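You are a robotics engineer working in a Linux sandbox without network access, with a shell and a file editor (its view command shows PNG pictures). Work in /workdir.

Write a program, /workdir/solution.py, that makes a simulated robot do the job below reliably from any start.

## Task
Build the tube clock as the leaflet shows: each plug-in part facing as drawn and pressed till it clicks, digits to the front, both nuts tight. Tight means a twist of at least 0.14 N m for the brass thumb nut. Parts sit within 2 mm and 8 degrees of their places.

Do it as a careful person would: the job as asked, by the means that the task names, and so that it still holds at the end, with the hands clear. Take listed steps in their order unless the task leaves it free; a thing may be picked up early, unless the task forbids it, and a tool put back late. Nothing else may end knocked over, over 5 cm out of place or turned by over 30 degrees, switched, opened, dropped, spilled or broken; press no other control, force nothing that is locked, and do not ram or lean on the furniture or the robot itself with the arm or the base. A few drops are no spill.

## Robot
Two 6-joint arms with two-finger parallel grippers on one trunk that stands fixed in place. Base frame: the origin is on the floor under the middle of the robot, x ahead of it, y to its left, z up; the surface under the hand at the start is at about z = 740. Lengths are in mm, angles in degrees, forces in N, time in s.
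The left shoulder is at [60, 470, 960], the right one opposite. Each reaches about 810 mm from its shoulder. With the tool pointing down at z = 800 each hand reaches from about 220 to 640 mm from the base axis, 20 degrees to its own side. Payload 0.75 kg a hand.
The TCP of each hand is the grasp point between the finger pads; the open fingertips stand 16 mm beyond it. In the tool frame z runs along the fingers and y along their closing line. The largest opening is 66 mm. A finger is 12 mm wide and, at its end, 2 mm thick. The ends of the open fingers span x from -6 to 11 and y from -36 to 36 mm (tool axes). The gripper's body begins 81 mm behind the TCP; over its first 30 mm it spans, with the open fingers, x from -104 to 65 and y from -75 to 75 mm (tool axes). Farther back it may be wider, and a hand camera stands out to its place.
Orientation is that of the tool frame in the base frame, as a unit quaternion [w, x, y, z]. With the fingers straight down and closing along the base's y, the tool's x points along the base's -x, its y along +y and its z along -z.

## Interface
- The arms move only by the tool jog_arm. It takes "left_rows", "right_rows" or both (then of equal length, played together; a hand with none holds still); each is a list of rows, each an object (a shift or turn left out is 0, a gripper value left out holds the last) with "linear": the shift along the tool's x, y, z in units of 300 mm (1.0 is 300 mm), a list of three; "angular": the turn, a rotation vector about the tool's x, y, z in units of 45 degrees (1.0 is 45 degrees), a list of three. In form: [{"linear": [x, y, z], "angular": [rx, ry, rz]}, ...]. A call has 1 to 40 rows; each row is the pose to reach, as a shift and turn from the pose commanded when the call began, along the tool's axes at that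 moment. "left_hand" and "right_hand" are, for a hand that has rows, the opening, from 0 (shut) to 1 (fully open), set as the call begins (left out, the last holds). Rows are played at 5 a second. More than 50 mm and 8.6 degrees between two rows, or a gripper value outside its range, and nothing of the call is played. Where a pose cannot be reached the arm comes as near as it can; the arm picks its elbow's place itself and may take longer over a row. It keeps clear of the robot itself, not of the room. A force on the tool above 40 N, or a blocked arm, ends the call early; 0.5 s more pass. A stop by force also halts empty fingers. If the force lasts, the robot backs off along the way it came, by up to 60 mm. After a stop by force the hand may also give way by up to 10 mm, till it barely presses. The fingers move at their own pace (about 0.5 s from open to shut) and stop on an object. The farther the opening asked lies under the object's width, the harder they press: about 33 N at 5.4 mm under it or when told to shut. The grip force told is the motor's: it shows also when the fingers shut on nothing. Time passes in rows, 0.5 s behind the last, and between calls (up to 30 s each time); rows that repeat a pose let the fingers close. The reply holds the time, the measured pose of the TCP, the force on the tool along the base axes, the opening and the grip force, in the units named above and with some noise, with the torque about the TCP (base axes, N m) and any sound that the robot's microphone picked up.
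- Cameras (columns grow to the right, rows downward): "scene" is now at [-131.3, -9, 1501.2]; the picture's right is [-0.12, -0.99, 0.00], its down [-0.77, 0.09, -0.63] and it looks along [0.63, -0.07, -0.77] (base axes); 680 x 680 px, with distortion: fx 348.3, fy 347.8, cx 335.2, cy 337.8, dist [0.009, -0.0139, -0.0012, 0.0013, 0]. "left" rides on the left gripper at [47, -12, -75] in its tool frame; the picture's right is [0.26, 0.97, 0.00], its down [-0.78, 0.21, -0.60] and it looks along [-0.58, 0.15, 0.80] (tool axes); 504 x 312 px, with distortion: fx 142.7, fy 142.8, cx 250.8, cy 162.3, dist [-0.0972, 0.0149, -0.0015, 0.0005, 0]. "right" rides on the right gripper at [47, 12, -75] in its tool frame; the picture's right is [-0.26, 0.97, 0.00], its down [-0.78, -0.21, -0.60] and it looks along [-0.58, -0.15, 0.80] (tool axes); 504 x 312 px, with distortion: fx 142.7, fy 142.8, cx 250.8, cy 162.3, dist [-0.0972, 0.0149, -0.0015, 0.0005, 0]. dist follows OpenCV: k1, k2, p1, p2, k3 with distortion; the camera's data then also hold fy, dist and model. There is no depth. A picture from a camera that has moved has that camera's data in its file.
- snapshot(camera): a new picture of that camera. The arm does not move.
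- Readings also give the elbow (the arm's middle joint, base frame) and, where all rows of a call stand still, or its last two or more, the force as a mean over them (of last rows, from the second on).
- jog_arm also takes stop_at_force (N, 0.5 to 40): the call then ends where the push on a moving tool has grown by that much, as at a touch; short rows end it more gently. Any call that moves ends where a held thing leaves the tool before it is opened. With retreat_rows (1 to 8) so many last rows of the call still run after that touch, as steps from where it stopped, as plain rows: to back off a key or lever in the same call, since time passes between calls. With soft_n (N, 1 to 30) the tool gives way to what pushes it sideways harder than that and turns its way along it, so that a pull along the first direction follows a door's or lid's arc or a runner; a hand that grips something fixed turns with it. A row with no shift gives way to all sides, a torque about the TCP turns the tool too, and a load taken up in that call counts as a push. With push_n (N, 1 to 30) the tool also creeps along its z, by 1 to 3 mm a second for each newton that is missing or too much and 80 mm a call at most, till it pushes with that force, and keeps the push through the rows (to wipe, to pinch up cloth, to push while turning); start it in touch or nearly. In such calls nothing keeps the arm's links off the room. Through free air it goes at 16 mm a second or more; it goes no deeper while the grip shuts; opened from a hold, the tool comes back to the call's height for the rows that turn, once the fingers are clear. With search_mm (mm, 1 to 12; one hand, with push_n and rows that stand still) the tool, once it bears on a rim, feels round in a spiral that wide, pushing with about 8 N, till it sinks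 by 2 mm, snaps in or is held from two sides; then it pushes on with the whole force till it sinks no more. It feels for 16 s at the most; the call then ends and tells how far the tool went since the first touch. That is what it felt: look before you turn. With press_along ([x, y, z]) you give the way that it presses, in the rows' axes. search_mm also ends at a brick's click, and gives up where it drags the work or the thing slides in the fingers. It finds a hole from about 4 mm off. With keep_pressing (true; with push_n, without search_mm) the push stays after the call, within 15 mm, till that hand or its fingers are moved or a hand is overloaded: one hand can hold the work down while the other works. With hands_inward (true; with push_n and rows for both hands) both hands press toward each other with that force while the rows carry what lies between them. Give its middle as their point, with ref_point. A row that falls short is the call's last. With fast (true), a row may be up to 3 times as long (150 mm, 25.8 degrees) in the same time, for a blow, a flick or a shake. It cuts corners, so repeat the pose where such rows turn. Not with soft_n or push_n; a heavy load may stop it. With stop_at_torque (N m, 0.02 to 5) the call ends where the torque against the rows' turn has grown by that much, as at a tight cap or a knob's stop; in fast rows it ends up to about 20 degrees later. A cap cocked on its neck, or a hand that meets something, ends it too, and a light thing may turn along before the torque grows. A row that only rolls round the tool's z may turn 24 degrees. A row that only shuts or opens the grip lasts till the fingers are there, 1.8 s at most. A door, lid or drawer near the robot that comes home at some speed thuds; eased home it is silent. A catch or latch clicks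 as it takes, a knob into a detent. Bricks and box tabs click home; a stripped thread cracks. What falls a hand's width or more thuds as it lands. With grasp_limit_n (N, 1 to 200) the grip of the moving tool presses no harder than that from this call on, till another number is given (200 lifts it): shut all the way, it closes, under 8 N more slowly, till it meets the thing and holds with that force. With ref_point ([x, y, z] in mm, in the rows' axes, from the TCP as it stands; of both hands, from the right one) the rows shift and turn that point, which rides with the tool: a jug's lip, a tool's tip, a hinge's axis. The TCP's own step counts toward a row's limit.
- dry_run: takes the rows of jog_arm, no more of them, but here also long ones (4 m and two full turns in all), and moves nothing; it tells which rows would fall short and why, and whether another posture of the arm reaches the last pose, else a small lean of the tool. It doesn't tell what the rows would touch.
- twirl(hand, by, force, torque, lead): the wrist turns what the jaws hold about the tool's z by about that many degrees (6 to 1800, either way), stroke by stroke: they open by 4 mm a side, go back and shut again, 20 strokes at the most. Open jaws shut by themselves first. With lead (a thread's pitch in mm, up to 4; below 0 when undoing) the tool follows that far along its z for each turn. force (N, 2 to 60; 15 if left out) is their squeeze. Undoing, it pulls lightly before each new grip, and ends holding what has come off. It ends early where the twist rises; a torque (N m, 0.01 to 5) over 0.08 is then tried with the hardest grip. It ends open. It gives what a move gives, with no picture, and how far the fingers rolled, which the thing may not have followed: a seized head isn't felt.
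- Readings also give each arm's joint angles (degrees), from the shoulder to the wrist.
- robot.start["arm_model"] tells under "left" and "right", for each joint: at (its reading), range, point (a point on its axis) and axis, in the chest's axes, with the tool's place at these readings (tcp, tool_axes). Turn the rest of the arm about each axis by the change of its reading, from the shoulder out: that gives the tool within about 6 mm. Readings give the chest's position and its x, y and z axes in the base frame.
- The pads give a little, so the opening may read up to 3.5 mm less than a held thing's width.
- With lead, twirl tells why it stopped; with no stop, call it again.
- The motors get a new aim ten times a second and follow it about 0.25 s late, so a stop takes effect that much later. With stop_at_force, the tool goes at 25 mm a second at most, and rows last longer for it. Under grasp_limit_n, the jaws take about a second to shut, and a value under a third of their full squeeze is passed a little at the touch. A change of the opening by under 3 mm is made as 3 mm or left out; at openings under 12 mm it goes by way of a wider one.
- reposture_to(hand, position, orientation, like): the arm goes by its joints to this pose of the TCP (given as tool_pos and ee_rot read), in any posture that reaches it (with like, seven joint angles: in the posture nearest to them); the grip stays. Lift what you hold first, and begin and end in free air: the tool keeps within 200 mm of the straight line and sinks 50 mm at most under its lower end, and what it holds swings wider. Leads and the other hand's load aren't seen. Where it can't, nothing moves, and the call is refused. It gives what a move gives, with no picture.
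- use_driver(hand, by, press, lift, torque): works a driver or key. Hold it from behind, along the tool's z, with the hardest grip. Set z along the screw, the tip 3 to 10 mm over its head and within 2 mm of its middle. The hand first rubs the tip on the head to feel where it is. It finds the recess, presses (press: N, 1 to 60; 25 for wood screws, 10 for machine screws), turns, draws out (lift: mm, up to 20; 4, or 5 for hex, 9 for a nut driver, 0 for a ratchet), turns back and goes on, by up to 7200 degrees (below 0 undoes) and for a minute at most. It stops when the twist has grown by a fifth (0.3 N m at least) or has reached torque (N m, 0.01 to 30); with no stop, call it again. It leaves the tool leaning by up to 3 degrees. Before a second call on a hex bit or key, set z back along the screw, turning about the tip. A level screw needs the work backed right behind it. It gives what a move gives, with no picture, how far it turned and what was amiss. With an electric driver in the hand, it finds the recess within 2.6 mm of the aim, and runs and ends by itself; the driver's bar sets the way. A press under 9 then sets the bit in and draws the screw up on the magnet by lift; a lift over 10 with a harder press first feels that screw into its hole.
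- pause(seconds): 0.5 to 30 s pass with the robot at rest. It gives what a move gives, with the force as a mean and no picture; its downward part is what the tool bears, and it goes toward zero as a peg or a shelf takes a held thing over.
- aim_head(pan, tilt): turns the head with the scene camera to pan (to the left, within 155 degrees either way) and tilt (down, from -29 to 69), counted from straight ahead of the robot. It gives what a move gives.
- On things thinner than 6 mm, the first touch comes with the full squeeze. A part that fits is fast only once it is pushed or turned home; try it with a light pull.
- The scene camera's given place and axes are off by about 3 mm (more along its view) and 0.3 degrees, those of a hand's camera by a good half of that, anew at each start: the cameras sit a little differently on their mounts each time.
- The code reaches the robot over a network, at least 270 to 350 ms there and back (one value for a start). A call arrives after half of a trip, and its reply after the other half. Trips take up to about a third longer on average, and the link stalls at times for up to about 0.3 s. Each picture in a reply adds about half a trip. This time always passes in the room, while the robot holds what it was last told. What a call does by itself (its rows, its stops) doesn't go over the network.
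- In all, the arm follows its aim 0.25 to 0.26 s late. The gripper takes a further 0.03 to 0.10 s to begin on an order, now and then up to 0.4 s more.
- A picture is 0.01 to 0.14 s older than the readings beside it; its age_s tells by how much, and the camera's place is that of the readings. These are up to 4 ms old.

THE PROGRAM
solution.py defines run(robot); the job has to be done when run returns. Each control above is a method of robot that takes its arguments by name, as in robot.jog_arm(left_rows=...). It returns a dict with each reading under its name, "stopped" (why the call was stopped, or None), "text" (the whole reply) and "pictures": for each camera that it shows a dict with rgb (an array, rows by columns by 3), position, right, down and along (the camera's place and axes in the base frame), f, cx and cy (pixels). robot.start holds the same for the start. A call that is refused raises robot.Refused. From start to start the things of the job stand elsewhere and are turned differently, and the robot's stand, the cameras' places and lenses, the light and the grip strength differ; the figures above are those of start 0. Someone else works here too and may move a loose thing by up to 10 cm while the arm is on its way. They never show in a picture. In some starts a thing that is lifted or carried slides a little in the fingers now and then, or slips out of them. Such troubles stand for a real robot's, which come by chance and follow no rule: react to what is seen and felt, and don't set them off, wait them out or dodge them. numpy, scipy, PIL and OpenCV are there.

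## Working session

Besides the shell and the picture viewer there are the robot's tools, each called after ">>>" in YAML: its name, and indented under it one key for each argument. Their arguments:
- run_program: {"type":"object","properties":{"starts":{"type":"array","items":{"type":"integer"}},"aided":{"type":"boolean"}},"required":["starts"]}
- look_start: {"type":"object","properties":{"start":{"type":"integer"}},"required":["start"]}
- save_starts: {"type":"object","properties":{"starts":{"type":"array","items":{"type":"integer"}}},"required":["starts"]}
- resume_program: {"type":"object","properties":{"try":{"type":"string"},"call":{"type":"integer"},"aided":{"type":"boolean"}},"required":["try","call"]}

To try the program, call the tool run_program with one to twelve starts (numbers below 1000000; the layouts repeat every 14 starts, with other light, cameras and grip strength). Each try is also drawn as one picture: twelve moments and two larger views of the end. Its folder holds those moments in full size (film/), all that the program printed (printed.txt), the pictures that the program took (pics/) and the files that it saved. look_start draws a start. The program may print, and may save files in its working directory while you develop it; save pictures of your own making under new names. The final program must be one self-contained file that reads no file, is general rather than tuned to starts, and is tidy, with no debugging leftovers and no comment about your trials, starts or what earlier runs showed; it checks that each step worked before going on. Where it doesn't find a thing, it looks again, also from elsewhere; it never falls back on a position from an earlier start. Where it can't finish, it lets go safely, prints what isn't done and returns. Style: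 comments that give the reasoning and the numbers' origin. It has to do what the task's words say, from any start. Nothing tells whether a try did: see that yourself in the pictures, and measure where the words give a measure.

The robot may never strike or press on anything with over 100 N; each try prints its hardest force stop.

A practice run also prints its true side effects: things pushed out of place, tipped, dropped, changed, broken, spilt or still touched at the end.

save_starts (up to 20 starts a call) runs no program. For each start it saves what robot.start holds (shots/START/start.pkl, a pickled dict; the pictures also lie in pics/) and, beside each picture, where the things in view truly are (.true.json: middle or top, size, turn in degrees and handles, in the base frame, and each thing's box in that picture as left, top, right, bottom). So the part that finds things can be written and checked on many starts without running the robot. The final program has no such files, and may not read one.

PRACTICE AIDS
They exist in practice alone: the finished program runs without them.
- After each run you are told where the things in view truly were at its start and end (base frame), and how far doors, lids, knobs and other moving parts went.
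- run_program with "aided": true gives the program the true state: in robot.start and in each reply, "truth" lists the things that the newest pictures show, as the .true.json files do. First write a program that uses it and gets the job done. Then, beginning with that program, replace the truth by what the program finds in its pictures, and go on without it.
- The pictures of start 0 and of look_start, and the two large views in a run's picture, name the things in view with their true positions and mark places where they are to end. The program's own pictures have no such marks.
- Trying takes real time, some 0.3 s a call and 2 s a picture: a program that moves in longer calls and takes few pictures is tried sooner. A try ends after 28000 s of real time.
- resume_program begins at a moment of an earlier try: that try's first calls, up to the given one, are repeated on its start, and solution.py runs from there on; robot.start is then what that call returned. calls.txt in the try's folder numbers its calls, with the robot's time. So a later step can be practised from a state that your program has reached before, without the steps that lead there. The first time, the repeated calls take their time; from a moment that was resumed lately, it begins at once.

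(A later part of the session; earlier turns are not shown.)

View /workdir/v/b.png

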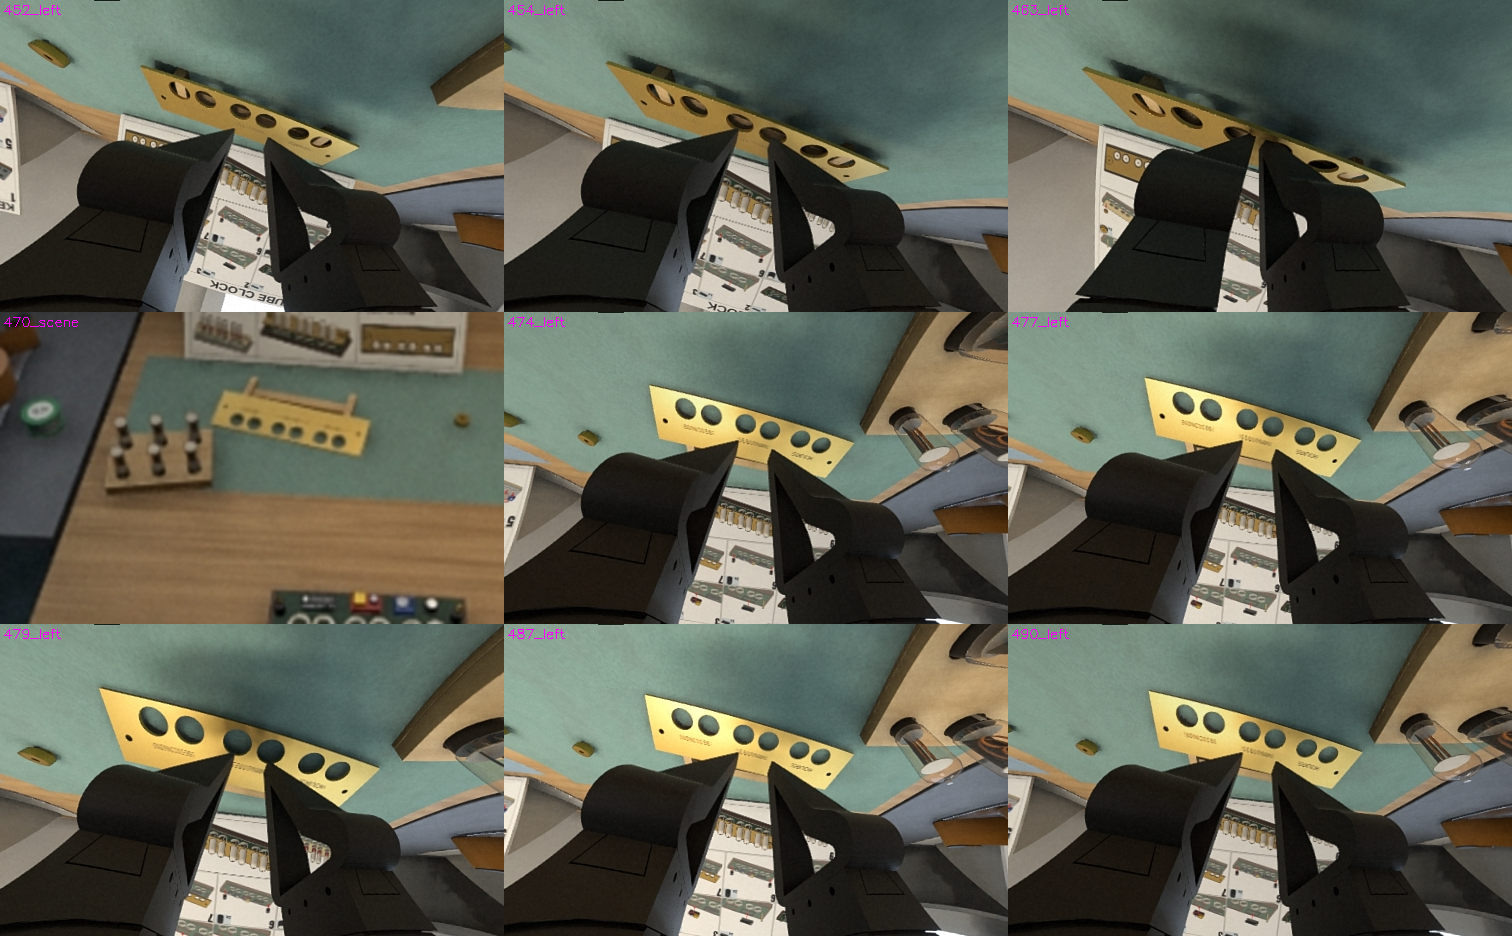

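```bash
cd /workdir; grep -n "on_table" src/*.py; sed -n 1,46p src/70_bench.py; sed -n 78,146p src/70_bench.py; sed -n 20,215p src/82_handling.py; cat /tmp/chk2.out
```

```text
src/70_bench.py:38:    def on_table(self):
src/75_plan.py:49:    low, rolls = (0.3, [0]) if plate.on_table else (-4, (0, 7, -7, 14, -14, 20, -20))
src/82_handling.py:99:        if thing.on_table and name not in ("base", "tube"):


# ----------------------------------------------------------------------------
# What is known of the bench.
# ----------------------------------------------------------------------------

# The part of the table that the arms reach, as its middle and its half sizes.
BENCH, BENCH_SPAN = np.array([515.0, -50.0, TABLE]), np.array([275.0, 470.0])
# Small parts lie on the wooden table, which ends some 400 mm to the left; the dark gap there would pass for one.
SMALL_BENCH, SMALL_SPAN = np.array([515.0, -135.0, TABLE]), np.array([275.0, 435.0])
# The table begins at x = 190, but the deck hides its first 50 mm from the head; parts are sought from 8 mm in.
FRONT, HIDDEN = 198.0, 240.0
# Twelve patches that cover the bench; from 235 mm a hand's camera shows them twice as sharp as the head's does.
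PATCHES = [np.array([x, y, TABLE]) for x in (250, 440, 630) for y in (-460, -240, -20, 200)]
PATCH_SPAN = np.array([175, 160])
# With the fingers leaning by 45 degrees a hand reaches the table this far from its shoulder.
FARTHEST = 740.0
# The deck that the arms stand on, as a box: the cameras show its front edge at x = 174, 98 mm above the table.
DECK = level(-126, 0, TABLE), (300, 620, 98)


class Thing:
    """A part; frame is the pose of its foot, on the base once it is mounted and else in the room."""

    def __init__(self, kind, frame, racked=False):
        # A tube may be racked, and any part perched: loose at its seat on the base.
        self.kind, self.frame, self.racked, self.perched = kind, frame, racked, False
        # Whether a hand's camera has made sure of it or has missed it, and how often a hand has failed to take it.
        self.seen, self.doubted, self.fumbles = False, False, 0
        # A nut is snug once it is down and done once it is tight; a tube is done once it is seen to face the front.
        self.snug, self.done, self.tries = False, False, 0

    @property
    def sure(self):
        return self.racked or self.perched or (self.seen and not self.doubted)

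    @property
    def on_table(self):
        return self.frame[2, 3] < TABLE + 6 and not self.racked

    def cloud(self):
        """Points on its outside, in its own frame."""
        size = self.kind.size
        return box_points((-size[0], -size[-2], 0), (size[0], size[-2], size[-1]), 15)


        return BASE + [solid.moved(*thing.frame[:3, 3]) for thing in self.mounted for solid in thing.kind.solids]

    def stock(self):
        """The model of the rack with the tubes that are left in it."""
        places = [(inv(self.rack) @ tube.frame)[:3, 3] for tube in self.racked()]
        return RACK + [solid.moved(*place) for place in places for solid in TUBE_SKETCH]

    def boxes(self, but=None):
        """All that the hands must keep clear of."""
        boxes = [DECK] + [(thing.frame, thing.kind.size) for thing in self.loose if thing is not but]
        if self.base is not None and (but is None or but.kind.name != "base"):
            boxes.append((self.base, KINDS["base"].size))
            boxes += [(self.base @ level(x, RING_Y, 0), (12, RING_TOP)) for x in RINGS]
            boxes += [(self.base @ level(side * STUD_X, STUD_Y, 0), (2.5, STUD)) for side in (1, -1)]
            boxes += [(self.base @ thing.frame, thing.kind.size) for thing in self.mounted if thing is not but]
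        if self.rest is not None and (but is None or but.kind.name != "plate"):
            boxes.append((self.rest, (85, 30, 12)))
        return boxes + ([] if self.rack is None else [(self.rack, KINDS["rack"].size)])

    def vacant(self, frame):
        """Whether a small part could lie there.  A hole or a shaded corner of a large thing can pass for one."""
        return room_around(carry(frame, [5 * Z]), [box for box in self.boxes() if box[1][0] > 50]) > 0

    def picture(self):
        """A picture by the head camera, without the hands."""
        picture = self.link.call("snapshot", camera="scene")["pictures"]["scene"]
        shot = Shot(picture["rgb"], self.lens, shifted(camera_pose(picture), self.amiss))
        hands = np.zeros(shot.hidden.shape, np.uint8)
        for arm in self.link.arms:
            cv2.fillPoly(hands, [cv2.convexHull(shot.pixels(carry(arm.tool, hand_points(WIDEST))).astype(np.int32))], 1)
        return shot.without(grow(hands, 6))

    def mend(self, by):
        """Corrects all that the head camera has told by a shift that the hands have found."""
        self.amiss, self.clutter = self.amiss + by, self.clutter + by
        for thing in self.loose:
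            thing.frame = shifted(thing.frame, by)
        if self.fixtures is not None:
            self.fixtures.camera = shifted(self.fixtures.camera, by)
        self.rack, self.rest = (None if frame is None else shifted(frame, by) for frame in (self.rack, self.rest))

    def find_large(self, shot, kind, solids, sketch=None):
        """The pose at which a large thing fits a picture best, if it fits well.

        The search's score and the fit's are multiplied; 0.3 asks for about 0.55 of each.
        """
        best = 0.3, None
        for score, frame in search_large(shot, kind, sketch or kind.sketch, BENCH, BENCH_SPAN):
            match = fit(shot, solids, frame, (20, 20, *ON_TABLE, 10), (2, 1, 0), judged=0)
            if score * match.score > best[0] and match.shown > 0.5:
                best = score * match.score, upright(match.frame, frame[2, 3])
        return best[1]

    def find_again(self, shot, kind, solids, frame):
        """Looks where a large thing stood before it looks everywhere."""
        if frame is not None:
            match = fit(shot, solids, upright(frame, TABLE), (10, 10, *ON_TABLE, 5), (2, 1, 0), judged=0)
            if match.score > 0.55:
                return upright(match.frame, TABLE)
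        return self.find_large(shot, kind, solids, None if solids is kind.solids else solids)

    def move_base(self, base):
        """What lies loose on the base goes with it."""
        for thing in self.loose:
            if thing.perched:
                thing.frame = base @ inv(self.base) @ thing.frame
        self.base = base

    def move_rack(self, rack):
    def frame(self):
        return self.bench.base @ shifted(self.place, (*self.aside, 0))

    def tool(self, arm, above):
        """The tool's pose with the held part that far above."""
        return shifted(self.frame, above * Z) @ inv(arm.hold)

    def feet(self, arm, tool):
        """How far the held part's feet are from their places, with the tool at that pose."""
        return carry(inv(self.frame) @ tool @ arm.hold, arm.held.kind.feet) - arm.held.kind.feet

    def depth(self, arm):
        """How far the held part is in; the plate counts by the hole that is held up most."""
        return -self.feet(arm, arm.tool)[:, 2].max()


class Handling(Looking):
    """The robot's ways of moving things."""

    def take(self, thing, goals, rough=False):
        """Takes a thing with a grip that serves for one of the goals.  Gives the arm and that goal, or None."""
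        for _ in range(4):
            misses = thing.fumbles + self.bench.misses(thing)
            choice = plan(self.ready(), thing, goals, self.bench.boxes(thing), rough, misses)
            if choice is None:
                return None
            arm, grip, goal = choice
            if self.approach(arm, thing, grip):
                try:
                    self.close_on(arm, thing, grip)
                except Trouble:
                    self.bench.fumble(thing)
                    raise
                # Slowly at first, as a tube stands 11 mm deep in the rack.
                arm.move(raised(arm, arm.tool, 15), pace=5, free=False)
                arm.move(raised(arm, arm.tool, 15), pace=8)
                self.check_hold(arm)
                return arm, goal
        self.bench.put_by(thing)
        raise Trouble(f"no steady view of the {thing.kind.name}")

    def approach(self, arm, thing, grip):
        """Brings the open fingers over a thing, looking twice.  Tells whether the grip still serves."""
        planned = thing.frame
        # The last look is taken with the fingertips just above the thing.
        close = pose(Z * (6 + thing.kind.size[-1] - carry(grip.tool, TIP)[2]) / grip.tool[2, 2])
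        arm.grip(grip.opening)
        self.go(arm, thing.frame @ grip.tool @ pose(-50 * Z))
        for span in (30, 8):
            self.see_loose(arm, thing, span)
            tool = thing.frame @ grip.tool
            if ((np.abs(gap(thing.frame, planned)[[2, 5]]) > (6, 12)).any() or arm.leeway(tool) < 0
                    or room_cost(tool, grip.opening, self.bench.boxes(thing), 0) == np.inf):
                return False
            arm.settle(tool @ close, 1.2, 1 if span > 8 else 2)
        return True

    def feel_table(self, arm, thing, grip):
        """Lets the open fingertips down on the table beside a part.

        Far from the base the arm's height is some 3 mm off, and the pictures' error lies along their line of sight.
        """
        tool, sight = thing.frame @ grip.tool, thing.frame[:3, 3] - (arm.tool @ arm.mount)[:3, 3]
        below = shifted(tool, Z * (thing.frame[2, 3] - 6 - carry(tool, PAD)[:, 2].min()))
        arm.move(tool, below, pace=4, free=False)
        felt = carry(arm.tool, PAD)[:, 2].min() - thing.frame[2, 3]
        if felt > 6:
            raise Trouble(f"a finger has come down on something beside the {thing.kind.name}")
        thing.frame = shifted(thing.frame, sight * np.clip(felt, -5, 4) / sight[2])

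    def descend(self, arm, tool):
        """Lets the open fingers down round a thing.  The joints are so soft that one that lands on it does no harm."""
        arm.move(tool, pace=4, free=False)
        if arm.tool[2, 3] > tool[2, 3] + 5:
            raise Trouble("a finger has come down on something")

    def close_on(self, arm, thing, grip):
        """Grips a thing, and checks by the opening that it is held."""
        name = thing.kind.name
        if thing.on_table and name not in ("base", "tube"):
            self.feel_table(arm, thing, grip)
        tool = thing.frame @ grip.tool
        self.descend(arm, tool)
        # Closing shakes the joints loose and the hand may sink, which matters where the pads have only 4 mm to hold.
        for attempt in range(4):
            if attempt:
                arm.grip(grip.opening)
            arm.settle(tool, 0.9, 3, height=1.5)
            before = arm.tool
            arm.grip(0)
            off = max(abs(frame[2, 3] - tool[2, 3]) for frame in (before, arm.tool))
            if off < (2.5 if name in DEEP_GRIPS else 1.2):
                break
        # The pads give by 3.5 mm at most.
        if not grip.narrowest - 4.5 < arm.opening < grip.width + 2:
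            # Fingers that shut on air or on a bare stud tell that it is not there at all.
            thing.doubted = arm.opening < 5
            self.let_go(arm, max(grip.opening - arm.opening, 3))
            raise Trouble(f"the {name} is not square between the fingers")
        arm.held, arm.grasp, arm.emptied, arm.hold = thing, grip, False, inv(arm.tool) @ thing.frame
        # The pads have drawn the thing to their middle.
        arm.hold[1, 3] = inv(grip.tool)[1, 3]
        if thing in self.bench.loose:
            self.bench.loose.remove(thing)
        self.see_gripped(arm)

    def let_go(self, arm, gape=8):
        """Opens by gape and draws back along the fingers, slowly while they are beside the part."""
        arm.ease()
        arm.grip(min(arm.opening + gape, WIDEST))
        arm.held = None
        arm.move(arm.tool @ pose(-14 * Z), pace=4, free=False)
        arm.move(arm.tool @ pose(-36 * Z), pace=12)

    def hover(self, arm, mouth):
        """Brings the held part just over a mouth."""
        self.go(arm, mouth.tool(arm, 25))
        for above in (8, 3.5):
            self.see_both(arm)
            arm.move(mouth.tool(arm, above), pace=6)

    def lift_off(self, arm, mouth):
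        """Takes the held part 3.5 mm above a mouth, if it is near enough to touch."""
        if mouth.depth(arm) > -1.2:
            arm.ease()
            arm.move(shifted(arm.tool, Z * (mouth.depth(arm) + 3.5)), pace=3, free=False)

    def pecks(self, arm, mouth):
        """Shifts a mouth's aim from try to try, with a new picture before every other one."""
        # Each miss swings a tube a degree or so between the pads, so it is taken afresh after half of the tries.
        for count, aside in enumerate(PECKS[:7] if arm.held.kind.name == "tube" else PECKS):
            if count and count % 2 == 0:
                self.lift_off(arm, mouth)
                self.see_both(arm)
            mouth.aside = aside * mouth.play
            yield count
        raise Trouble(f"the {arm.held.kind.name} does not go into its place")

    def land(self, arm, mouth, depth):
        """Lets the held part down by that depth below a mouth.  Gives how far it got.

        The joints stick and slip by a millimetre, so the hand tries poses in the air till one of them is right.
        """
        self.lift_off(arm, mouth)
        for tries in range(14):
            above = -mouth.depth(arm)
            miss = np.linalg.norm(mouth.feet(arm, arm.tool_at(arm.dipped(arm.joints, above)))[:, :2], axis=1).max()
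            if miss < mouth.play * (1 + 0.08 * tries) and 1.2 < above < 6:
                break
            goal = arm.joints_for(mouth.tool(arm, 0))
            arm.follow([arm.dipped(goal, -above if 2 < above < 5 else -3.5)], free=above > 1.2)
        self.check_hold(arm)
        arm.dip(depth - mouth.depth(arm))
        arm.pushed = True
        return mouth.depth(arm)

    def lower(self, arm, mouth, depth):
        """Takes the held part on down by steps, as long as it follows.  A step that is blocked pushes with 7 N."""
        while mouth.depth(arm) < depth - 1.5:
            goal = min(mouth.depth(arm) + 7, depth + 1)
            arm.move(mouth.tool(arm, -goal), pace=3, free=False)
            self.check_hold(arm)
            if goal > depth or mouth.depth(arm) < goal - 4:
                break

    def insert(self, arm, mouth, depth):
        """Takes the held part into a hole or over a stud, and on to that depth."""
        self.hover(arm, mouth)
        for _ in self.pecks(arm, mouth):
            if self.land(arm, mouth, 4) > 1.5:
                self.lower(arm, mouth, min(depth, 6.5))
                # A part that stands on the edge may have slid up in the fingers instead.
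                self.see_both(arm)
                if mouth.depth(arm) > min(0.5 * depth, 3.2):
                    return self.lower(arm, mouth, depth)

    def set_down(self, arm, goal):
        """Lowers the held thing on to a level place, 3 mm farther than it should go."""
        bench, thing = self.bench, arm.held
        self.go(arm, shifted(goal @ inv(arm.hold), 18 * Z))
        if thing.kind.name == "tube":
            self.see_swing(arm)
        arm.settle(shifted(goal @ inv(arm.hold), 14 * Z), 1.0, 2)
        self.check_hold(arm)
        arm.move(shifted(goal @ inv(arm.hold), -3 * Z), pace=3, free=False)
        if goal is not thing.frame:
            thing.racked = thing.perched = False
        middle = arm.tool @ arm.hold @ pose(Z * thing.kind.size[-1] / 2)
        thing.frame = upright(middle, TABLE if thing.kind.fallen else goal[2, 3])
        # A part that was rolled is taken to stand till it is looked at.
        if tilt_of(goal) > 30:
            thing.kind = KINDS[thing.kind.part]
        if thing.kind.name == "base":
            bench.base = thing.frame
        else:
            bench.loose.append(thing)
```

```bash
cd /workdir; sed -n 125,215p src/75_plan.py; cat dev/chk.py; cat dev/g.py; grep -n "^def fit" -A14 src/40_look.py; grep -n "^def slide" -A14 src/40_look.py; grep -n -E "^def (upright|nudged|level|gap|shifted)" -A4 src/10_geom.py; grep -n "RING_Y" src/30_things.py | head -2
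```

```text
    leeway = np.minimum(joints - LOWEST, HIGHEST - joints).min()
    return np.inf if leeway < 0 else 0.3 * max(14 - leeway, 0) + 0.01 * abs(joints[5])


def room_cost(tool, opening, boxes, least=1.5):
    """Counts against a pose with little room round the hand."""
    cloud = carry(tool, hand_points(opening))
    body = cloud[-len(BODY_POINTS):]
    room = min(room_around(cloud, boxes), room_around(body, boxes) - 5, body[:, 2].min() - TABLE - 5)
    return np.inf if room < least else 1.5 * max(6 - room, 0) + 0.2 * max(15 - room_ahead(body), 0)


def plan(arms, thing, goals, boxes, rough, misses):
    """The best (arm, grip, goal) to take a thing to one of the goals, each (cost, pose); None if there is none.

    After a miss the costs are shuffled a little, so that the next try is with another grip and from another side.
    """
    chance = np.random.default_rng(misses)
    offers = [(grip.cost + reach_cost(arm, thing.frame @ grip.tool, 15) + 6 * misses * chance.random(), arm, grip)
              for grip in grips(thing, rough) for arm in arms]
    best = np.inf, None
    for cost, arm, grip in sorted(offers, key=first_of):
        if cost >= best[0]:
            break
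        start = thing.frame @ grip.tool
        cost += room_cost(start, grip.opening, boxes)
        if cost >= best[0]:
            continue
        spin = arm.solve(start)[5]
        ends = [(extra + reach_cost(arm, goal @ grip.tool, 25), goal)
                for extra, goal in goals if cost + extra < best[0]]
        for more, goal in sorted(ends, key=first_of):
            if cost + more >= best[0]:
                break
            # To let go, the fingers open by 7 mm or so.
            end = goal @ grip.tool
            more += 0.01 * abs(arm.solve(end)[5] - spin) + room_cost(end, grip.width + 7, boxes, 0.5)
            if cost + more < best[0]:
                best = cost + more, (arm, grip, goal)
    return best[1]
# For unaided runs: the last pictures of the bare board from each end (taken while the sleeves go on).
from common import *
def pics(d):
    return sorted(glob.glob(d+'/pics/*.png'),key=lambda f:int(os.path.basename(f).split('_')[0]))
def get(f,rgb=True):
    j=json.load(open(f[:-4]+'.json'))
    if rgb: j['rgb']=np.array(Image.open(f).convert('RGB'))
    return j
def gold(im):
    r,g,b=im[:150].astype(float).transpose(2,0,1)
    return ((g>1.9*b)&(r>1.05*g)&(r<1.5*g)&(r>70)).sum()
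if __name__=='__main__':
    ims=[];lab=[]
    for d in sorted(glob.glob(f'/workdir/runs/{sys.argv[1]}_*'))[int(sys.argv[2]):int(sys.argv[3])]:
        last={}
        for f in pics(d):
            if 'scene' in f or int(os.path.basename(f).split('_')[0])<250: continue
            j=get(f); c=campose(j); tip=c[:3,3]+c[:3,:3]@np.array([0,-10,100.])
            if abs(tip[0]-300)<55 and 765<tip[2]<850:
                if gold(j['rgb'])>4500 and len(last)==2: break
                if 60<abs(tip[1]+12)<140: last[tip[1]>0]=f
        for k in (False,True):
            ims.append(get(last[k])['rgb'][:200,80:420]); lab.append(os.path.basename(d)[4:]+' '+os.path.basename(last[k]))
    sheet([up(i,1.15) for i in ims],4,'/workdir/v/a.png',lab)

# ---- dev harness
import time, pickle, os, sys, types, atexit, traceback, glob, copyreg
np.set_printoptions(suppress=True,precision=1,linewidth=200)
_out=open('out.txt','w'); _T0=time.process_time()
def _f(x):
    if isinstance(x,(float,np.floating)): return round(float(x),2)
    if isinstance(x,np.ndarray): return '['+' '.join(f'{v:.1f}' for v in x.ravel())+']'
    return x
def say(*a): print(*map(_f,a),file=_out,flush=True)
GRIPF={}; SHOTS=[]; MOVES=[]; TRUTH={}; NCALL=[0]; JOB=[None]
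NAMES={'base':'clock base','plate':'gold cover plate','rack':'tube rack','chip':'controller chip','red module':'red power module','blue module':'blue timer module','buzzer':'round buzzer','sleeve':'black sleeve','nut':'brass thumb nut','tube':'digit tube'}
_call=Link.call
def _logged(self,name,**kw):
    r=_call(self,name,**kw); NCALL[0]+=1
    if r.get('truth'): TRUTH['last']=r['truth']['things'] if isinstance(r['truth'],dict) else r['truth']
    GRIPF.update({s:r[s+'_grip_force'] for s in ('left','right') if s+'_grip_force' in r})
    if r.get('heard'): say('   HEARD',r['heard'],NCALL[0])
    extra=[l for l in r['text'].split('\n') if l.split(':')[0] not in r and 'joints allow' not in l and l.strip()]
    if name!='snapshot' and (extra or r['stopped'] or 'push_n' in kw): say('   call',NCALL[0],str(r['stopped'])[:64],str(extra)[:200] if extra else '',*[r[k] for k in r if 'since the first' in k])
    if name=='snapshot' and kw['camera']=='scene': SHOTS.append(dict(tag='scene',side='scene',picture={k:v for k,v in r['pictures']['scene'].items() if k!='rgb'},call=NCALL[0],truth=TRUTH.get('last')))
    return r
Link.call=_logged
_look=Arm.look
def _look2(self):
    s=_look(self)
    SHOTS.append(dict(tag=sys._getframe(1).f_code.co_name,side=self.side,camera=s.camera,joints=self.joints.copy(),opening=self.opening,mount=self.mount.copy(),blur=self.lens.blur,call=NCALL[0],truth=TRUTH.get('last'),held=self.held and (self.held.kind.name,self.hold.copy()),base=JOB[0].bench.base))
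    return s
Arm.look=_look2
_learn=Arm.learn
def _learn2(self,short,way,travel):
    MOVES.append((self.side,NCALL[0],self.joints.copy(),short.copy(),way.copy(),travel,self.sag.copy(),self.slack.copy(),self.opening,self.held and self.held.kind.name)); _learn(self,short,way,travel)
Arm.learn=_learn2
LAST={}
_fit=fit
def fit(*a,**k):
    m=_fit(*a,**k); LAST['m']=m; ALLM.append(m); del ALLM[:-6]; return m
ALLM=[]; SPOTS=[]
_spot=spot
def spot(*a,**k):
    r=_spot(*a,**k); SPOTS.append(r[0]); return r
def vs(name,F):
    if name not in KINDS or (name in LIES and 0):
        c=[t for t in TRUTH.get('last') or [] if t['name']==NAMES[name.split(' ',1)[1]]]
        if not c: return ''
        t=min(c,key=lambda t:norm(F[:2,3]-t['centre'][:2])); return f"err {_f(F[:2,3]-t['centre'][:2])} tilt {t.get('tilt')} z {t['foot_top_z']}"
    c=[t for t in TRUTH.get('last') or [] if t['name']==NAMES[name]]
    if not c: return ''
    h=KINDS[name].size[-1] if name!='base' else 49; mid=carry(F,(0,0,h/2)); t=min(c,key=lambda t:norm(mid-t['centre']))
    d=mid-t['centre']; d[2]=mid[2]-sum(t['foot_top_z'])/2
    return f"err {_f(d)}"+('' if KINDS[name].round else f" {wrap(yaw_of(F)-t['yaw'],180 if name=='rack' else 360):.1f}")+(f" tilt {t['tilt']}" if t.get('tilt') else '')
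def hook(cls,name,after=None,before=None):
    f=getattr(cls,name)
    def g(*a,**k):
        c=before(*a,**k) if before else None
        r=f(*a,**k)
        if after: after(r,c,*a,**k)
        return r
    setattr(cls,name,g)
def n_(): return f"#{len(SHOTS)-1}"
hook(Looking,'see_base',lambda r,c,j,arm,shot: (VERB or LAST['m'].score<.6 or norm(gap(j.bench.base,c)[:3])>2.5) and say('   base',n_(),LAST['m'].score,LAST['m'].shown,'moved',gap(j.bench.base,c)[[0,1,2,5]],vs('base',j.bench.base)),lambda j,arm,shot:j.bench.base)
def _ms(): return ' '.join('%.2f'%m.score for m in ALLM[-4:])
hook(Looking,'see_loose',lambda r,c,j,arm,t,s: say('   loose',n_(),t.kind.name,MER[-1] if MER else _ms(),'moved',gap(t.frame,c)[[0,1,5]],vs(t.kind.name,t.frame)),lambda j,arm,t,s:(ALLM.clear(),MER.clear(),t.frame)[2])
hook(Looking,'see_held',lambda r,c,j,arm,shot: say('   held',n_(),LAST['m'].score if arm.hold is not c else 'same',*(['moved',gap(arm.hold,c)] if arm.hold is not c else []),vs(arm.held.kind.name,arm.tool@arm.hold)),lambda j,arm,shot:arm.hold)
hook(Looking,'survey',lambda r,c,j: say('survey',n_(),'base',vs('base',j.bench.base),'|'.join(t.kind.name[:4]+' '+_vv(t) for t in j.bench.loose if not t.racked),'rack',j.bench.rack is not None and vs('rack',j.bench.rack)))
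def _vv(t):
    s=vs(t.kind.name,t.frame); return s.replace('err ','') if s else str(_f(t.frame[:2,3]))
hook(Looking,'hunt',lambda r,c,j,name: say('hunt found',n_(),[_vv(t) for t in j.bench.of_kind(name)]),lambda j,name:say('== hunt',name,NCALL[0]))
hook(Handling,'take',lambda r,c,j,t,*a,**k: r and say('  took',t.kind.name,'open',r[0].opening,'grip',GRIPF[r[0].side],'call',NCALL[0]))
hook(Looking,'face_tube',lambda r,c,j,t: say('  face',n_(),len(SHOTS)-c,'views',LAST['m'].score,vs('tube',t.frame)),lambda j,t:len(SHOTS))
hook(Arm,'press',lambda r,c,arm,F,*a,**k: say('   press',-F[2],'F',arm.force,'moved',gap(arm.tool,c)[:3],arm.held and 'z %.1f'%((inv(JOB[0].bench.base)@arm.tool@arm.hold)[2,3])),lambda arm,*a,**k:arm.tool)
hook(Looking,'see_rack',lambda r,c,j,arm,shot: (VERB or LAST['m'].score<.62) and say('   rack',n_(),LAST['m'].score,LAST['m'].shown,vs('rack',j.bench.rack),'z',j.bench.rack[2,3]-740))
hook(Looking,'learn_arm',lambda r,c,j,arm,v: say('learn',arm.side,len(arm.views),'blur',arm.lens.blur,'mount',arm.mount[:3,3]-arm.told_mount[:3,3],'off',arm.offsets,'stand',arm.stand,vs('base',j.bench.base)))
hook(Looking,'see_mounted',lambda r,c,j,arm,t: say('  mounted',n_(),t.kind.name,LAST['m'].score,gap(r,t.frame),'true',vs(t.kind.name,j.bench.base@t.frame)))
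hook(Handling,'land',lambda r,c,j,arm,m,d: say('  land',np.array(m.aside),NCALL[0]-c,'calls depth',r,'at',m.feet(arm,arm.tool)[:,:2]),lambda *a:NCALL[0])
hook(Handling,'lower',lambda r,c,j,arm,m,d: say('  lower',d,'depth',m.depth(arm),'F',arm.force))
hook(Handling,'feel_table',lambda r,c,j,arm,t,g: say('   table',arm.side,t.frame[2,3]-c[2,3],vs(t.kind.name,t.frame)),lambda j,arm,t,g:t.frame)
hook(Looking,'see_gripped',lambda r,c,j,arm: say('   gripped',n_(),LAST['m'].score,'moved',gap(arm.hold,c)[[0,1,2,5]],'tip',carry(inv(arm.hold),PAD)[:,2].min(),vs(arm.held.kind.name,arm.tool@arm.hold)),lambda j,arm:arm.hold)
def nuts_(): return [(t['foot_top_z'][0],t['yaw']) for t in TRUTH.get('last') or [] if 'nut' in t['name']]
hook(Job,'run_down',lambda r,c,j,*a: say('  down',NCALL[0]-c,'calls',nuts_()),lambda *a:NCALL[0])
hook(Looking,'see_facing',lambda r,c,j,t: say('  facing',n_(),len(SHOTS)-c,'views',r,'true',vs('tube',j.bench.base@t.frame)),lambda j,t:len(SHOTS))
hook(Looking,'examine',lambda r,c,j,t: say('  examined',n_(),t.kind.name,t.frame[:2,3],vs(t.kind.name,t.frame)))
_rc=recognise; MER=[]
def recognise(shot,kind,*a,**k):
    r=_rc(shot,kind,*a,**k); MER.append('%.2f'%r[0])
    if sys._getframe(1).f_code.co_name in ('examine','<listcomp>') and a[1]==6: EXM.setdefault(kind,[]).append(r[0])
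    return r
EXM={}
_ex=Looking.examine
def _ex2(self,t):
    EXM.clear()
    try: return _ex(self,t)
    finally: say('  lies',n_(),' | '.join(k.name[:3]+' '+' '.join('%.2f'%v for v in V) for k,V in EXM.items()))
Looking.examine=_ex2
hook(Job,'align_tube',None,lambda j,t:(say('== align call',NCALL[0]),save(j)))
hook(Job,'tighten',lambda r,c,j,*a: say('  nuts',nuts_()))
def _rec(job):
    say('== recover call',NCALL[0],'last shot',n_(),'last scores',_ms()); say(*[l.strip()[19:] for l in EXC[-1].split('\n') if 'File' in l and not l.endswith('in g')][-5:]); save(job)
hook(Handling,'clear_hands',None,_rec)
EXC=['']
def _ti(self,*a): Exception.__init__(self,*a); EXC.append(''.join(traceback.format_stack()[:-1]))
Trouble.__init__=_ti
hook(Job,'prepare',None,lambda j:save(j))
_plan=plan
def plan(arms,thing,*a,**k):
    r=_plan(arms,thing,*a,**k)
    say('  plan',thing.kind.name,thing.frame[:2,3],yaw_of(thing.frame),*(['none'] if r is None else [r[0].side,'lean %.0f roll %.0f'%tuple(-np.degrees(np.arcsin(r[1].tool[2,:2]))),'w',r[1].width,'to',r[2][:2,3],'leeway',r[0].leeway(thing.frame@r[1].tool),r[0].leeway(r[2]@r[1].tool)])); return r
_print=print
def print(*a,**k):
    _print(*a,**k)
    if 'file' not in k: _print('>>',*a,'call',NCALL[0],'cpu',round(time.process_time()-_T0),file=_out,flush=True)
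VERB=False
def dump(): pickle.dump(SHOTS,open('log.pkl','wb')); pickle.dump(MOVES,open('moves.pkl','wb'))
class _P(pickle.Pickler):
    def persistent_id(self,o):
        if isinstance(o,Kind): return ('kind',o.part,LIES[o.part].index(o) if o.fallen else 0)
        if isinstance(o,Lens): return ('lens',[k for k,v in self.lenses.items() if v is o][0],o.blur)
        if o is self.robot: return ('robot',)
def save(job):
    dump()
    with open(f'state{NCALL[0]}.pkl','wb') as f:
        p=_P(f); p.robot=job.link.robot; p.lenses={a.side:a.lens for a in job.arms}|{'scene':job.bench.lens}; p.dump(job)
    if not os.path.exists('lenses.pkl'): pickle.dump({k:dict(rgb=np.zeros((v.height,v.width),bool),f=v.focus[0],fy=v.focus[1],cx=v.middle[0],cy=v.middle[1],dist=v.dist) for k,v in p.lenses.items()},open('lenses.pkl','wb'))
def restore(robot,run,call):
    d=glob.glob(f'/workdir/runs/{run}*/state{call}.pkl')[0]; L=pickle.load(open(os.path.dirname(d)+'/lenses.pkl','rb'))
    class U(pickle.Unpickler):
        def persistent_load(self,i):
            if i[0]=='kind': return LIES[i[1]][i[2]] if len(i)>2 and i[2] else KINDS[i[1]]
            if i[0]=='robot': return robot
            if not isinstance(L[i[1]],Lens): L[i[1]]=Lens(L[i[1]])
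            L[i[1]].blur=i[2]; return L[i[1]]
    NCALL[0]=call; return U(open(d,'rb')).load()
hook(Job,'mount',None,lambda j,name:(say('==',name,'call',NCALL[0]),save(j)))
hook(Job,'tighten',None,lambda j,*a:(say('== tighten call',NCALL[0]),save(j)))
hook(Job,'place_base',None,lambda j,*a:(say('== place_base call',NCALL[0]),save(j)))
_m=types.ModuleType('sol'); sys.modules['sol']=_m
for _k,_v in list(globals().items()):
    if isinstance(_v,type) and _v.__module__==__name__: _v.__module__='sol'; setattr(_m,_k,_v)
def run(robot):
    job=JOB[0]=restore(robot,*RESUME) if RESUME else Job(robot)
    try: main(job)
    except Exception: say(*[l for l in traceback.format_exc().split('\n') if 'File' in l and not l.endswith('in g')][-5:],traceback.format_exc().split('\n')[-2]); _print('FAILED')
    finally: dump()
RESUME=None
def main(job): finish(job)
hook(Looking,'examine_tube',lambda r,c,j,t: say('  examined tube',n_(),t.kind.name,t.frame[:3,3],yaw_of(t.frame),t.racked,vs(t.kind.name,t.frame)))
_ft=find_tube
def find_tube(*a):
    r=_ft(*a); say('   find_tube',n_(),len(a[0]),r[0],r[1],r[2]); return r
Thing.perched=False; Thing.seen=False; Thing.doubted=False; Thing.fumbles=0; Bench.stale=False

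hook(Arm,'read',lambda r,c,arm,reply: setattr(arm,'force',np.array(reply[arm.side+'_wrist_force'],float)))

STUCK=[]
def _stuck(job):
    STUCK.append(job.left_to_do())
    if STUCK[-9:]==STUCK[-1:]*9: raise KeyError('stuck')
hook(Handling,'clear_hands',None,_stuck)
39:def slide(shot, solids, frame, reach, soft=1.0):
40-    """Finds a thing by the pattern within its outline, up to reach pixels from frame."""
41-    window, body, colours = stencil(shot, solids, frame, soft)
42-    if body.sum() < 8:
43-        return 0.0, frame
44-    drawn = colours + (1 - blur(body, np.hypot(soft, shot.lens.blur)))[..., None] * shot.usual_colour(window)
45-    drawn = (drawn - Match.spread(drawn, body, 4 + soft)) * body[..., None]
46-    image, energy = shot.detail(soft)
47-    # The score is the correlation; the 20 is about the grain's variance, and keeps blank places from scoring.
48-    scale = np.sqrt((sums(energy, window, reach, body) + 20 * body.sum()) * (drawn ** 2).sum() + 1e-6)
49-    return best_shift(shot, frame, window, body, sums(image, window, reach, drawn) / scale)
50-
51-
52-def spot(shot, solids, frame, reach, soft=0.6):
53-    """Finds a small thing by how it stands out from the table, up to reach pixels from frame.
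59:def level(x, y, z, yaw=0.0):
60-    """The pose of a thing that stands upright."""
61-    return pose((x, y, z), turn(Z * yaw))
62-
63-
--
73:def shifted(frame, by):
74-    return pose(frame[:3, 3] + by, frame)
75-
76-
77:def nudged(frame, step):
78-    """A frame shifted by step[:3] and turned about its origin by step[3:]."""
79-    return pose(frame[:3, 3] + step[:3], turn(step[3:]) @ frame[:3, :3])
80-
81-
82:def gap(frame, other):
83-    """The step that takes other to frame."""
84-    return np.r_[frame[:3, 3] - other[:3, 3], turn_of(frame[:3, :3] @ other[:3, :3].T)]
85-
86-
--
95:def upright(frame, height):
96-    """The same place and yaw, without the tilt and at that height."""
97-    return level(frame[0, 3], frame[1, 3], height, yaw_of(frame))
98-
99-
29:RING_Y, ROW_Y, STUD_X, STUD_Y = -14.0, 17.05, 98.0, 4.0
46:BASE = BLOCK + [solid.moved(x, RING_Y, 0) for x in RINGS for solid in RING] + SOCKETS + MARKS + STUDS
```

```bash
cd /workdir/dev; export OMP_NUM_THREADS=1; grep -n -A32 "def fit" ../src/*.py | head -60; grep -n "ON_TABLE =" ../src/*.py; cat common.py | head -40; sed -n 310,400p ../src/85_steps.py; cat ../src/90_run.py; grep -n -A22 "def put_by" ../src/70_bench.py; cat /tmp/chk2.out
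```

```text
../src/20_vision.py:357:def fit(shot, solids, frame, doubt, softs=(2.0, 0.7, 0.0), prior=None, rounds=4, judged=1.2):
../src/20_vision.py-358-    """Moves solids from frame to where the picture shows them.
../src/20_vision.py-359-
../src/20_vision.py-360-    doubt tells by how many mm and degrees the prior pose may be off.  The picture is softened by each of softs in
../src/20_vision.py-361-    turn, as a soft edge is caught from farther off.  The answer is a Match with the pose's information matrix as
../src/20_vision.py-362-    sure.  It is scored in a picture so soft that lettering does not count.
../src/20_vision.py-363-    """
../src/20_vision.py-364-    prior = frame if prior is None else prior
../src/20_vision.py-365-    pull = np.diag(1 / np.square(np.asarray(doubt, float)))
../src/20_vision.py-366-    sure, floor = pull, model_error(solids, frame, shot.camera)
../src/20_vision.py-367-    for soft in softs:
../src/20_vision.py-368-        for _ in range(rounds):
../src/20_vision.py-369-            # Far from the answer, free colours would soak up the misfit that has to move the model.
../src/20_vision.py-370-            match = Match(shot, solids, frame, soft, stiff=3 + 100 * soft ** 2)
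../src/20_vision.py-371-            if not match.shown:
../src/20_vision.py-372-                break
../src/20_vision.py-373-            information, urge = match.equations()
../src/20_vision.py-374-            trust = np.linalg.inv(np.eye(6) + information @ floor)
../src/20_vision.py-375-            sure = pull + trust @ information
../src/20_vision.py-376-            step = np.linalg.solve(sure, trust @ urge - pull @ gap(frame, prior))
../src/20_vision.py-377-            before, after = (shot.pixels(carry(at, solids[0].corners)) for at in (frame, nudged(frame, step)))
../src/20_vision.py-378-            moved = np.median(np.linalg.norm(after - before, axis=-1))
../src/20_vision.py-379-            # The slopes hold for about an edge's width, so no step goes farther.
../src/20_vision.py-380-            frame = nudged(frame, step * min(1, (1.5 + 1.5 * soft) / max(moved, 1e-6)))
../src/20_vision.py-381-            if moved < 0.06 + 0.1 * soft:
../src/20_vision.py-382-                break
../src/20_vision.py-383-    match = Match(shot, solids, frame, judged)
../src/20_vision.py-384-    match.sure = sure
../src/20_vision.py-385-    return match
../src/30_things.py:25:ON_TABLE = (0.5, 0.1, 0.1)
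import sys; sys.path.insert(0,'/workdir/dev')
from view import *
import glob,json,os
from scipy.spatial.transform import Rotation
for _f in sorted(glob.glob('/workdir/src/[0-9]*.py')): exec(compile(open(_f).read(),_f,'exec'))
np.set_printoptions(suppress=True,precision=2,linewidth=200)
def q2R(q): return Rotation.from_quat([q[1],q[2],q[3],q[0]]).as_matrix()
def campose(p):
    u,_,v=np.linalg.svd(np.stack([p['right'],p['down'],p['along']],1)); return pose(p['position'],u@v)
def start(i): return pickle.load(open(f'/workdir/shots/{i}/start.pkl','rb'))
_S3=start(3); LENS={s:Lens(_S3['pictures'][s]) for s in ('left','right')}
def shot_of(d,lens=None):
    lens=lens or LENS[d['side']]
    return Shot(d['rgb'],lens,d['camera'],finger_mask(lens,d['mount'],d['opening']))
def crop(sh,p,r,size=240):
    c=sh.pixels(np.array(p,float)); k=size/(2*r*143/norm(np.array(p)-sh.camera[:3,3]))
    return cv2.warpAffine(sh.image,np.array([[k,0,size/2-k*c[0]],[0,k,size/2-k*c[1]]]),(size,size),flags=cv2.INTER_CUBIC)

def lenses(run):
    d=glob.glob(f'/workdir/runs/{run}*')[0]; L=pickle.load(open(d+'/lenses.pkl','rb')); out={}
    for k,v in L.items():
        if 'rgb' in v: out[k]=Lens(v)
        else: out[k]=Lens.__new__(Lens); out[k].__dict__.update(v)
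    return out
def shots(run):
    S=load(run); L=lenses(run)
    for d in S:
        if d['side']!='scene':
            L[d['side']].blur=d['blur']; d['lens']=L[d['side']]
    return S
def shot_of(d,lens=None):
    lens=lens or d.get('lens') or LENS[d['side']]
    return Shot(d['rgb'],lens,d['camera'],finger_mask(lens,d['mount'],d['opening']))

def state(run,call):
    d=glob.glob(f'/workdir/runs/{run}*')[0]; L=lenses(run); G=globals()
    class U(pickle.Unpickler):
        def find_class(self,m,n): return G[n] if m=='sol' else super().find_class(m,n)
        def persistent_load(self,i):
            if i[0]=='kind': return LIES[i[1]][i[2]] if len(i)>2 and i[2] else KINDS[i[1]]
            at = self.bench.base @ tube.frame
            arm = self.grip_mounted(tube, max((pose(61 * Z, pointing(heading + error / 2)) for heading in (0, 180)),
                                              key=lambda grip: self.nearest(at).leeway(at @ grip)))
            arm.play([arm.order + WRIST * error * min(step / 5, 1) for step in range(1, 8)])
            self.push_home(arm, (10, 16, 21))
            self.let_go(arm)
        raise Trouble("a tube does not come to face the front")

    def build(self):
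        """Does what is left of the leaflet's steps, in their order."""
        self.survey()
        if len(self.ready()) < 2:
            self.prepare()
        elif self.astray(15) and not self.mounted("plate"):
            # Someone has moved the base; once the plate is on, there is no taking it by its rings.
            self.place_base()
            self.survey()
        for name, _ in STEPS:
            while True:
                # A nut is run down at once, as it lies loose on its stud.
                for nut in self.mounted("nut"):
                    if not nut.snug:
                        self.run_down(nut)
                if not self.bench.wanted(name):
                    break
                self.mount(name)
            for thing in self.mounted(name):
                if name in ("nut", "tube") and not thing.done and thing.tries < 3:
                    thing.tries += 1
                    (self.tighten if name == "nut" else self.align_tube)(thing)
        for arm in self.arms:
            self.park(arm)

    def left_to_do(self):
        """What is not done yet, in words."""
        left = [f"{len(self.bench.wanted(name))} x {name}" for name, _ in STEPS if self.bench.wanted(name)]
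        return left + [step for name, step in (("nut", "tightening a nut"), ("tube", "turning a tube to the front"))
                       for thing in self.mounted(name) if not thing.done]


# What another try may mend.  The last two come from a picture so poor that it breaks a fit's arithmetic.
SETBACKS = (Trouble, ValueError, cv2.error)


def finish(job):
    """Builds on after each trouble, till the same step has failed twenty times."""
    failures, left = 0, None
    while failures < 20:
        try:
            if failures:
                job.clear_hands()
            job.build()
            break
        except (*SETBACKS, job.link.robot.Refused) as trouble:
            print(f"Trouble: {trouble}.")
            failures, left = failures + 1 if job.left_to_do() == left else 1, job.left_to_do()
    try:
        job.clear_hands()
        for arm in job.arms:
            job.park(arm)
    except (*SETBACKS, job.link.robot.Refused) as trouble:
        print(f"Trouble: {trouble}.")
    print("Not done: " + ", ".join(job.left_to_do()) + "." if job.left_to_do() else "The clock is built.")


def run(robot):
    finish(Job(robot))
232:    def put_by(self, thing):
233-        """Notes that a part was not found at its place.  It may be there all the same, and lie askew."""
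234-        thing.doubted = True
235-        self.failures.append((thing.kind.part, thing.frame))
236-        self.eluded.append(thing.kind.part)
237-        # A single miss of what only the head has seen is likelier to be a mix-up than a fall.
238-        if thing.seen or self.misses(thing) > 1:
239-            self.lost.setdefault(thing.kind.part, thing.frame[:3, 3])
240-        # The survey takes these on trust, so they are struck off here.
241-        if (thing.perched or thing.racked) and self.misses(thing) >= 2:
242-            self.loose.remove(thing)
243-            self.miss(thing.kind.part, thing.frame)
244-
245-    def miss(self, name, frame):
246-        """Notes where a part has gone missing.  The head can overlook a stray tube, so a hand looks there first."""
247-        self.lost[name] = frame[:3, 3]
248-        if name == "tube":
249-            self.loose.append(Thing(KINDS[name], upright(frame, TABLE)))
250-            self.loose[-1].seen = True
251-
252-    def book(self, thing, seat, height):
253-        """Notes a part as mounted."""
254-        thing.frame = pose((*seat[:2, 3], height))
```

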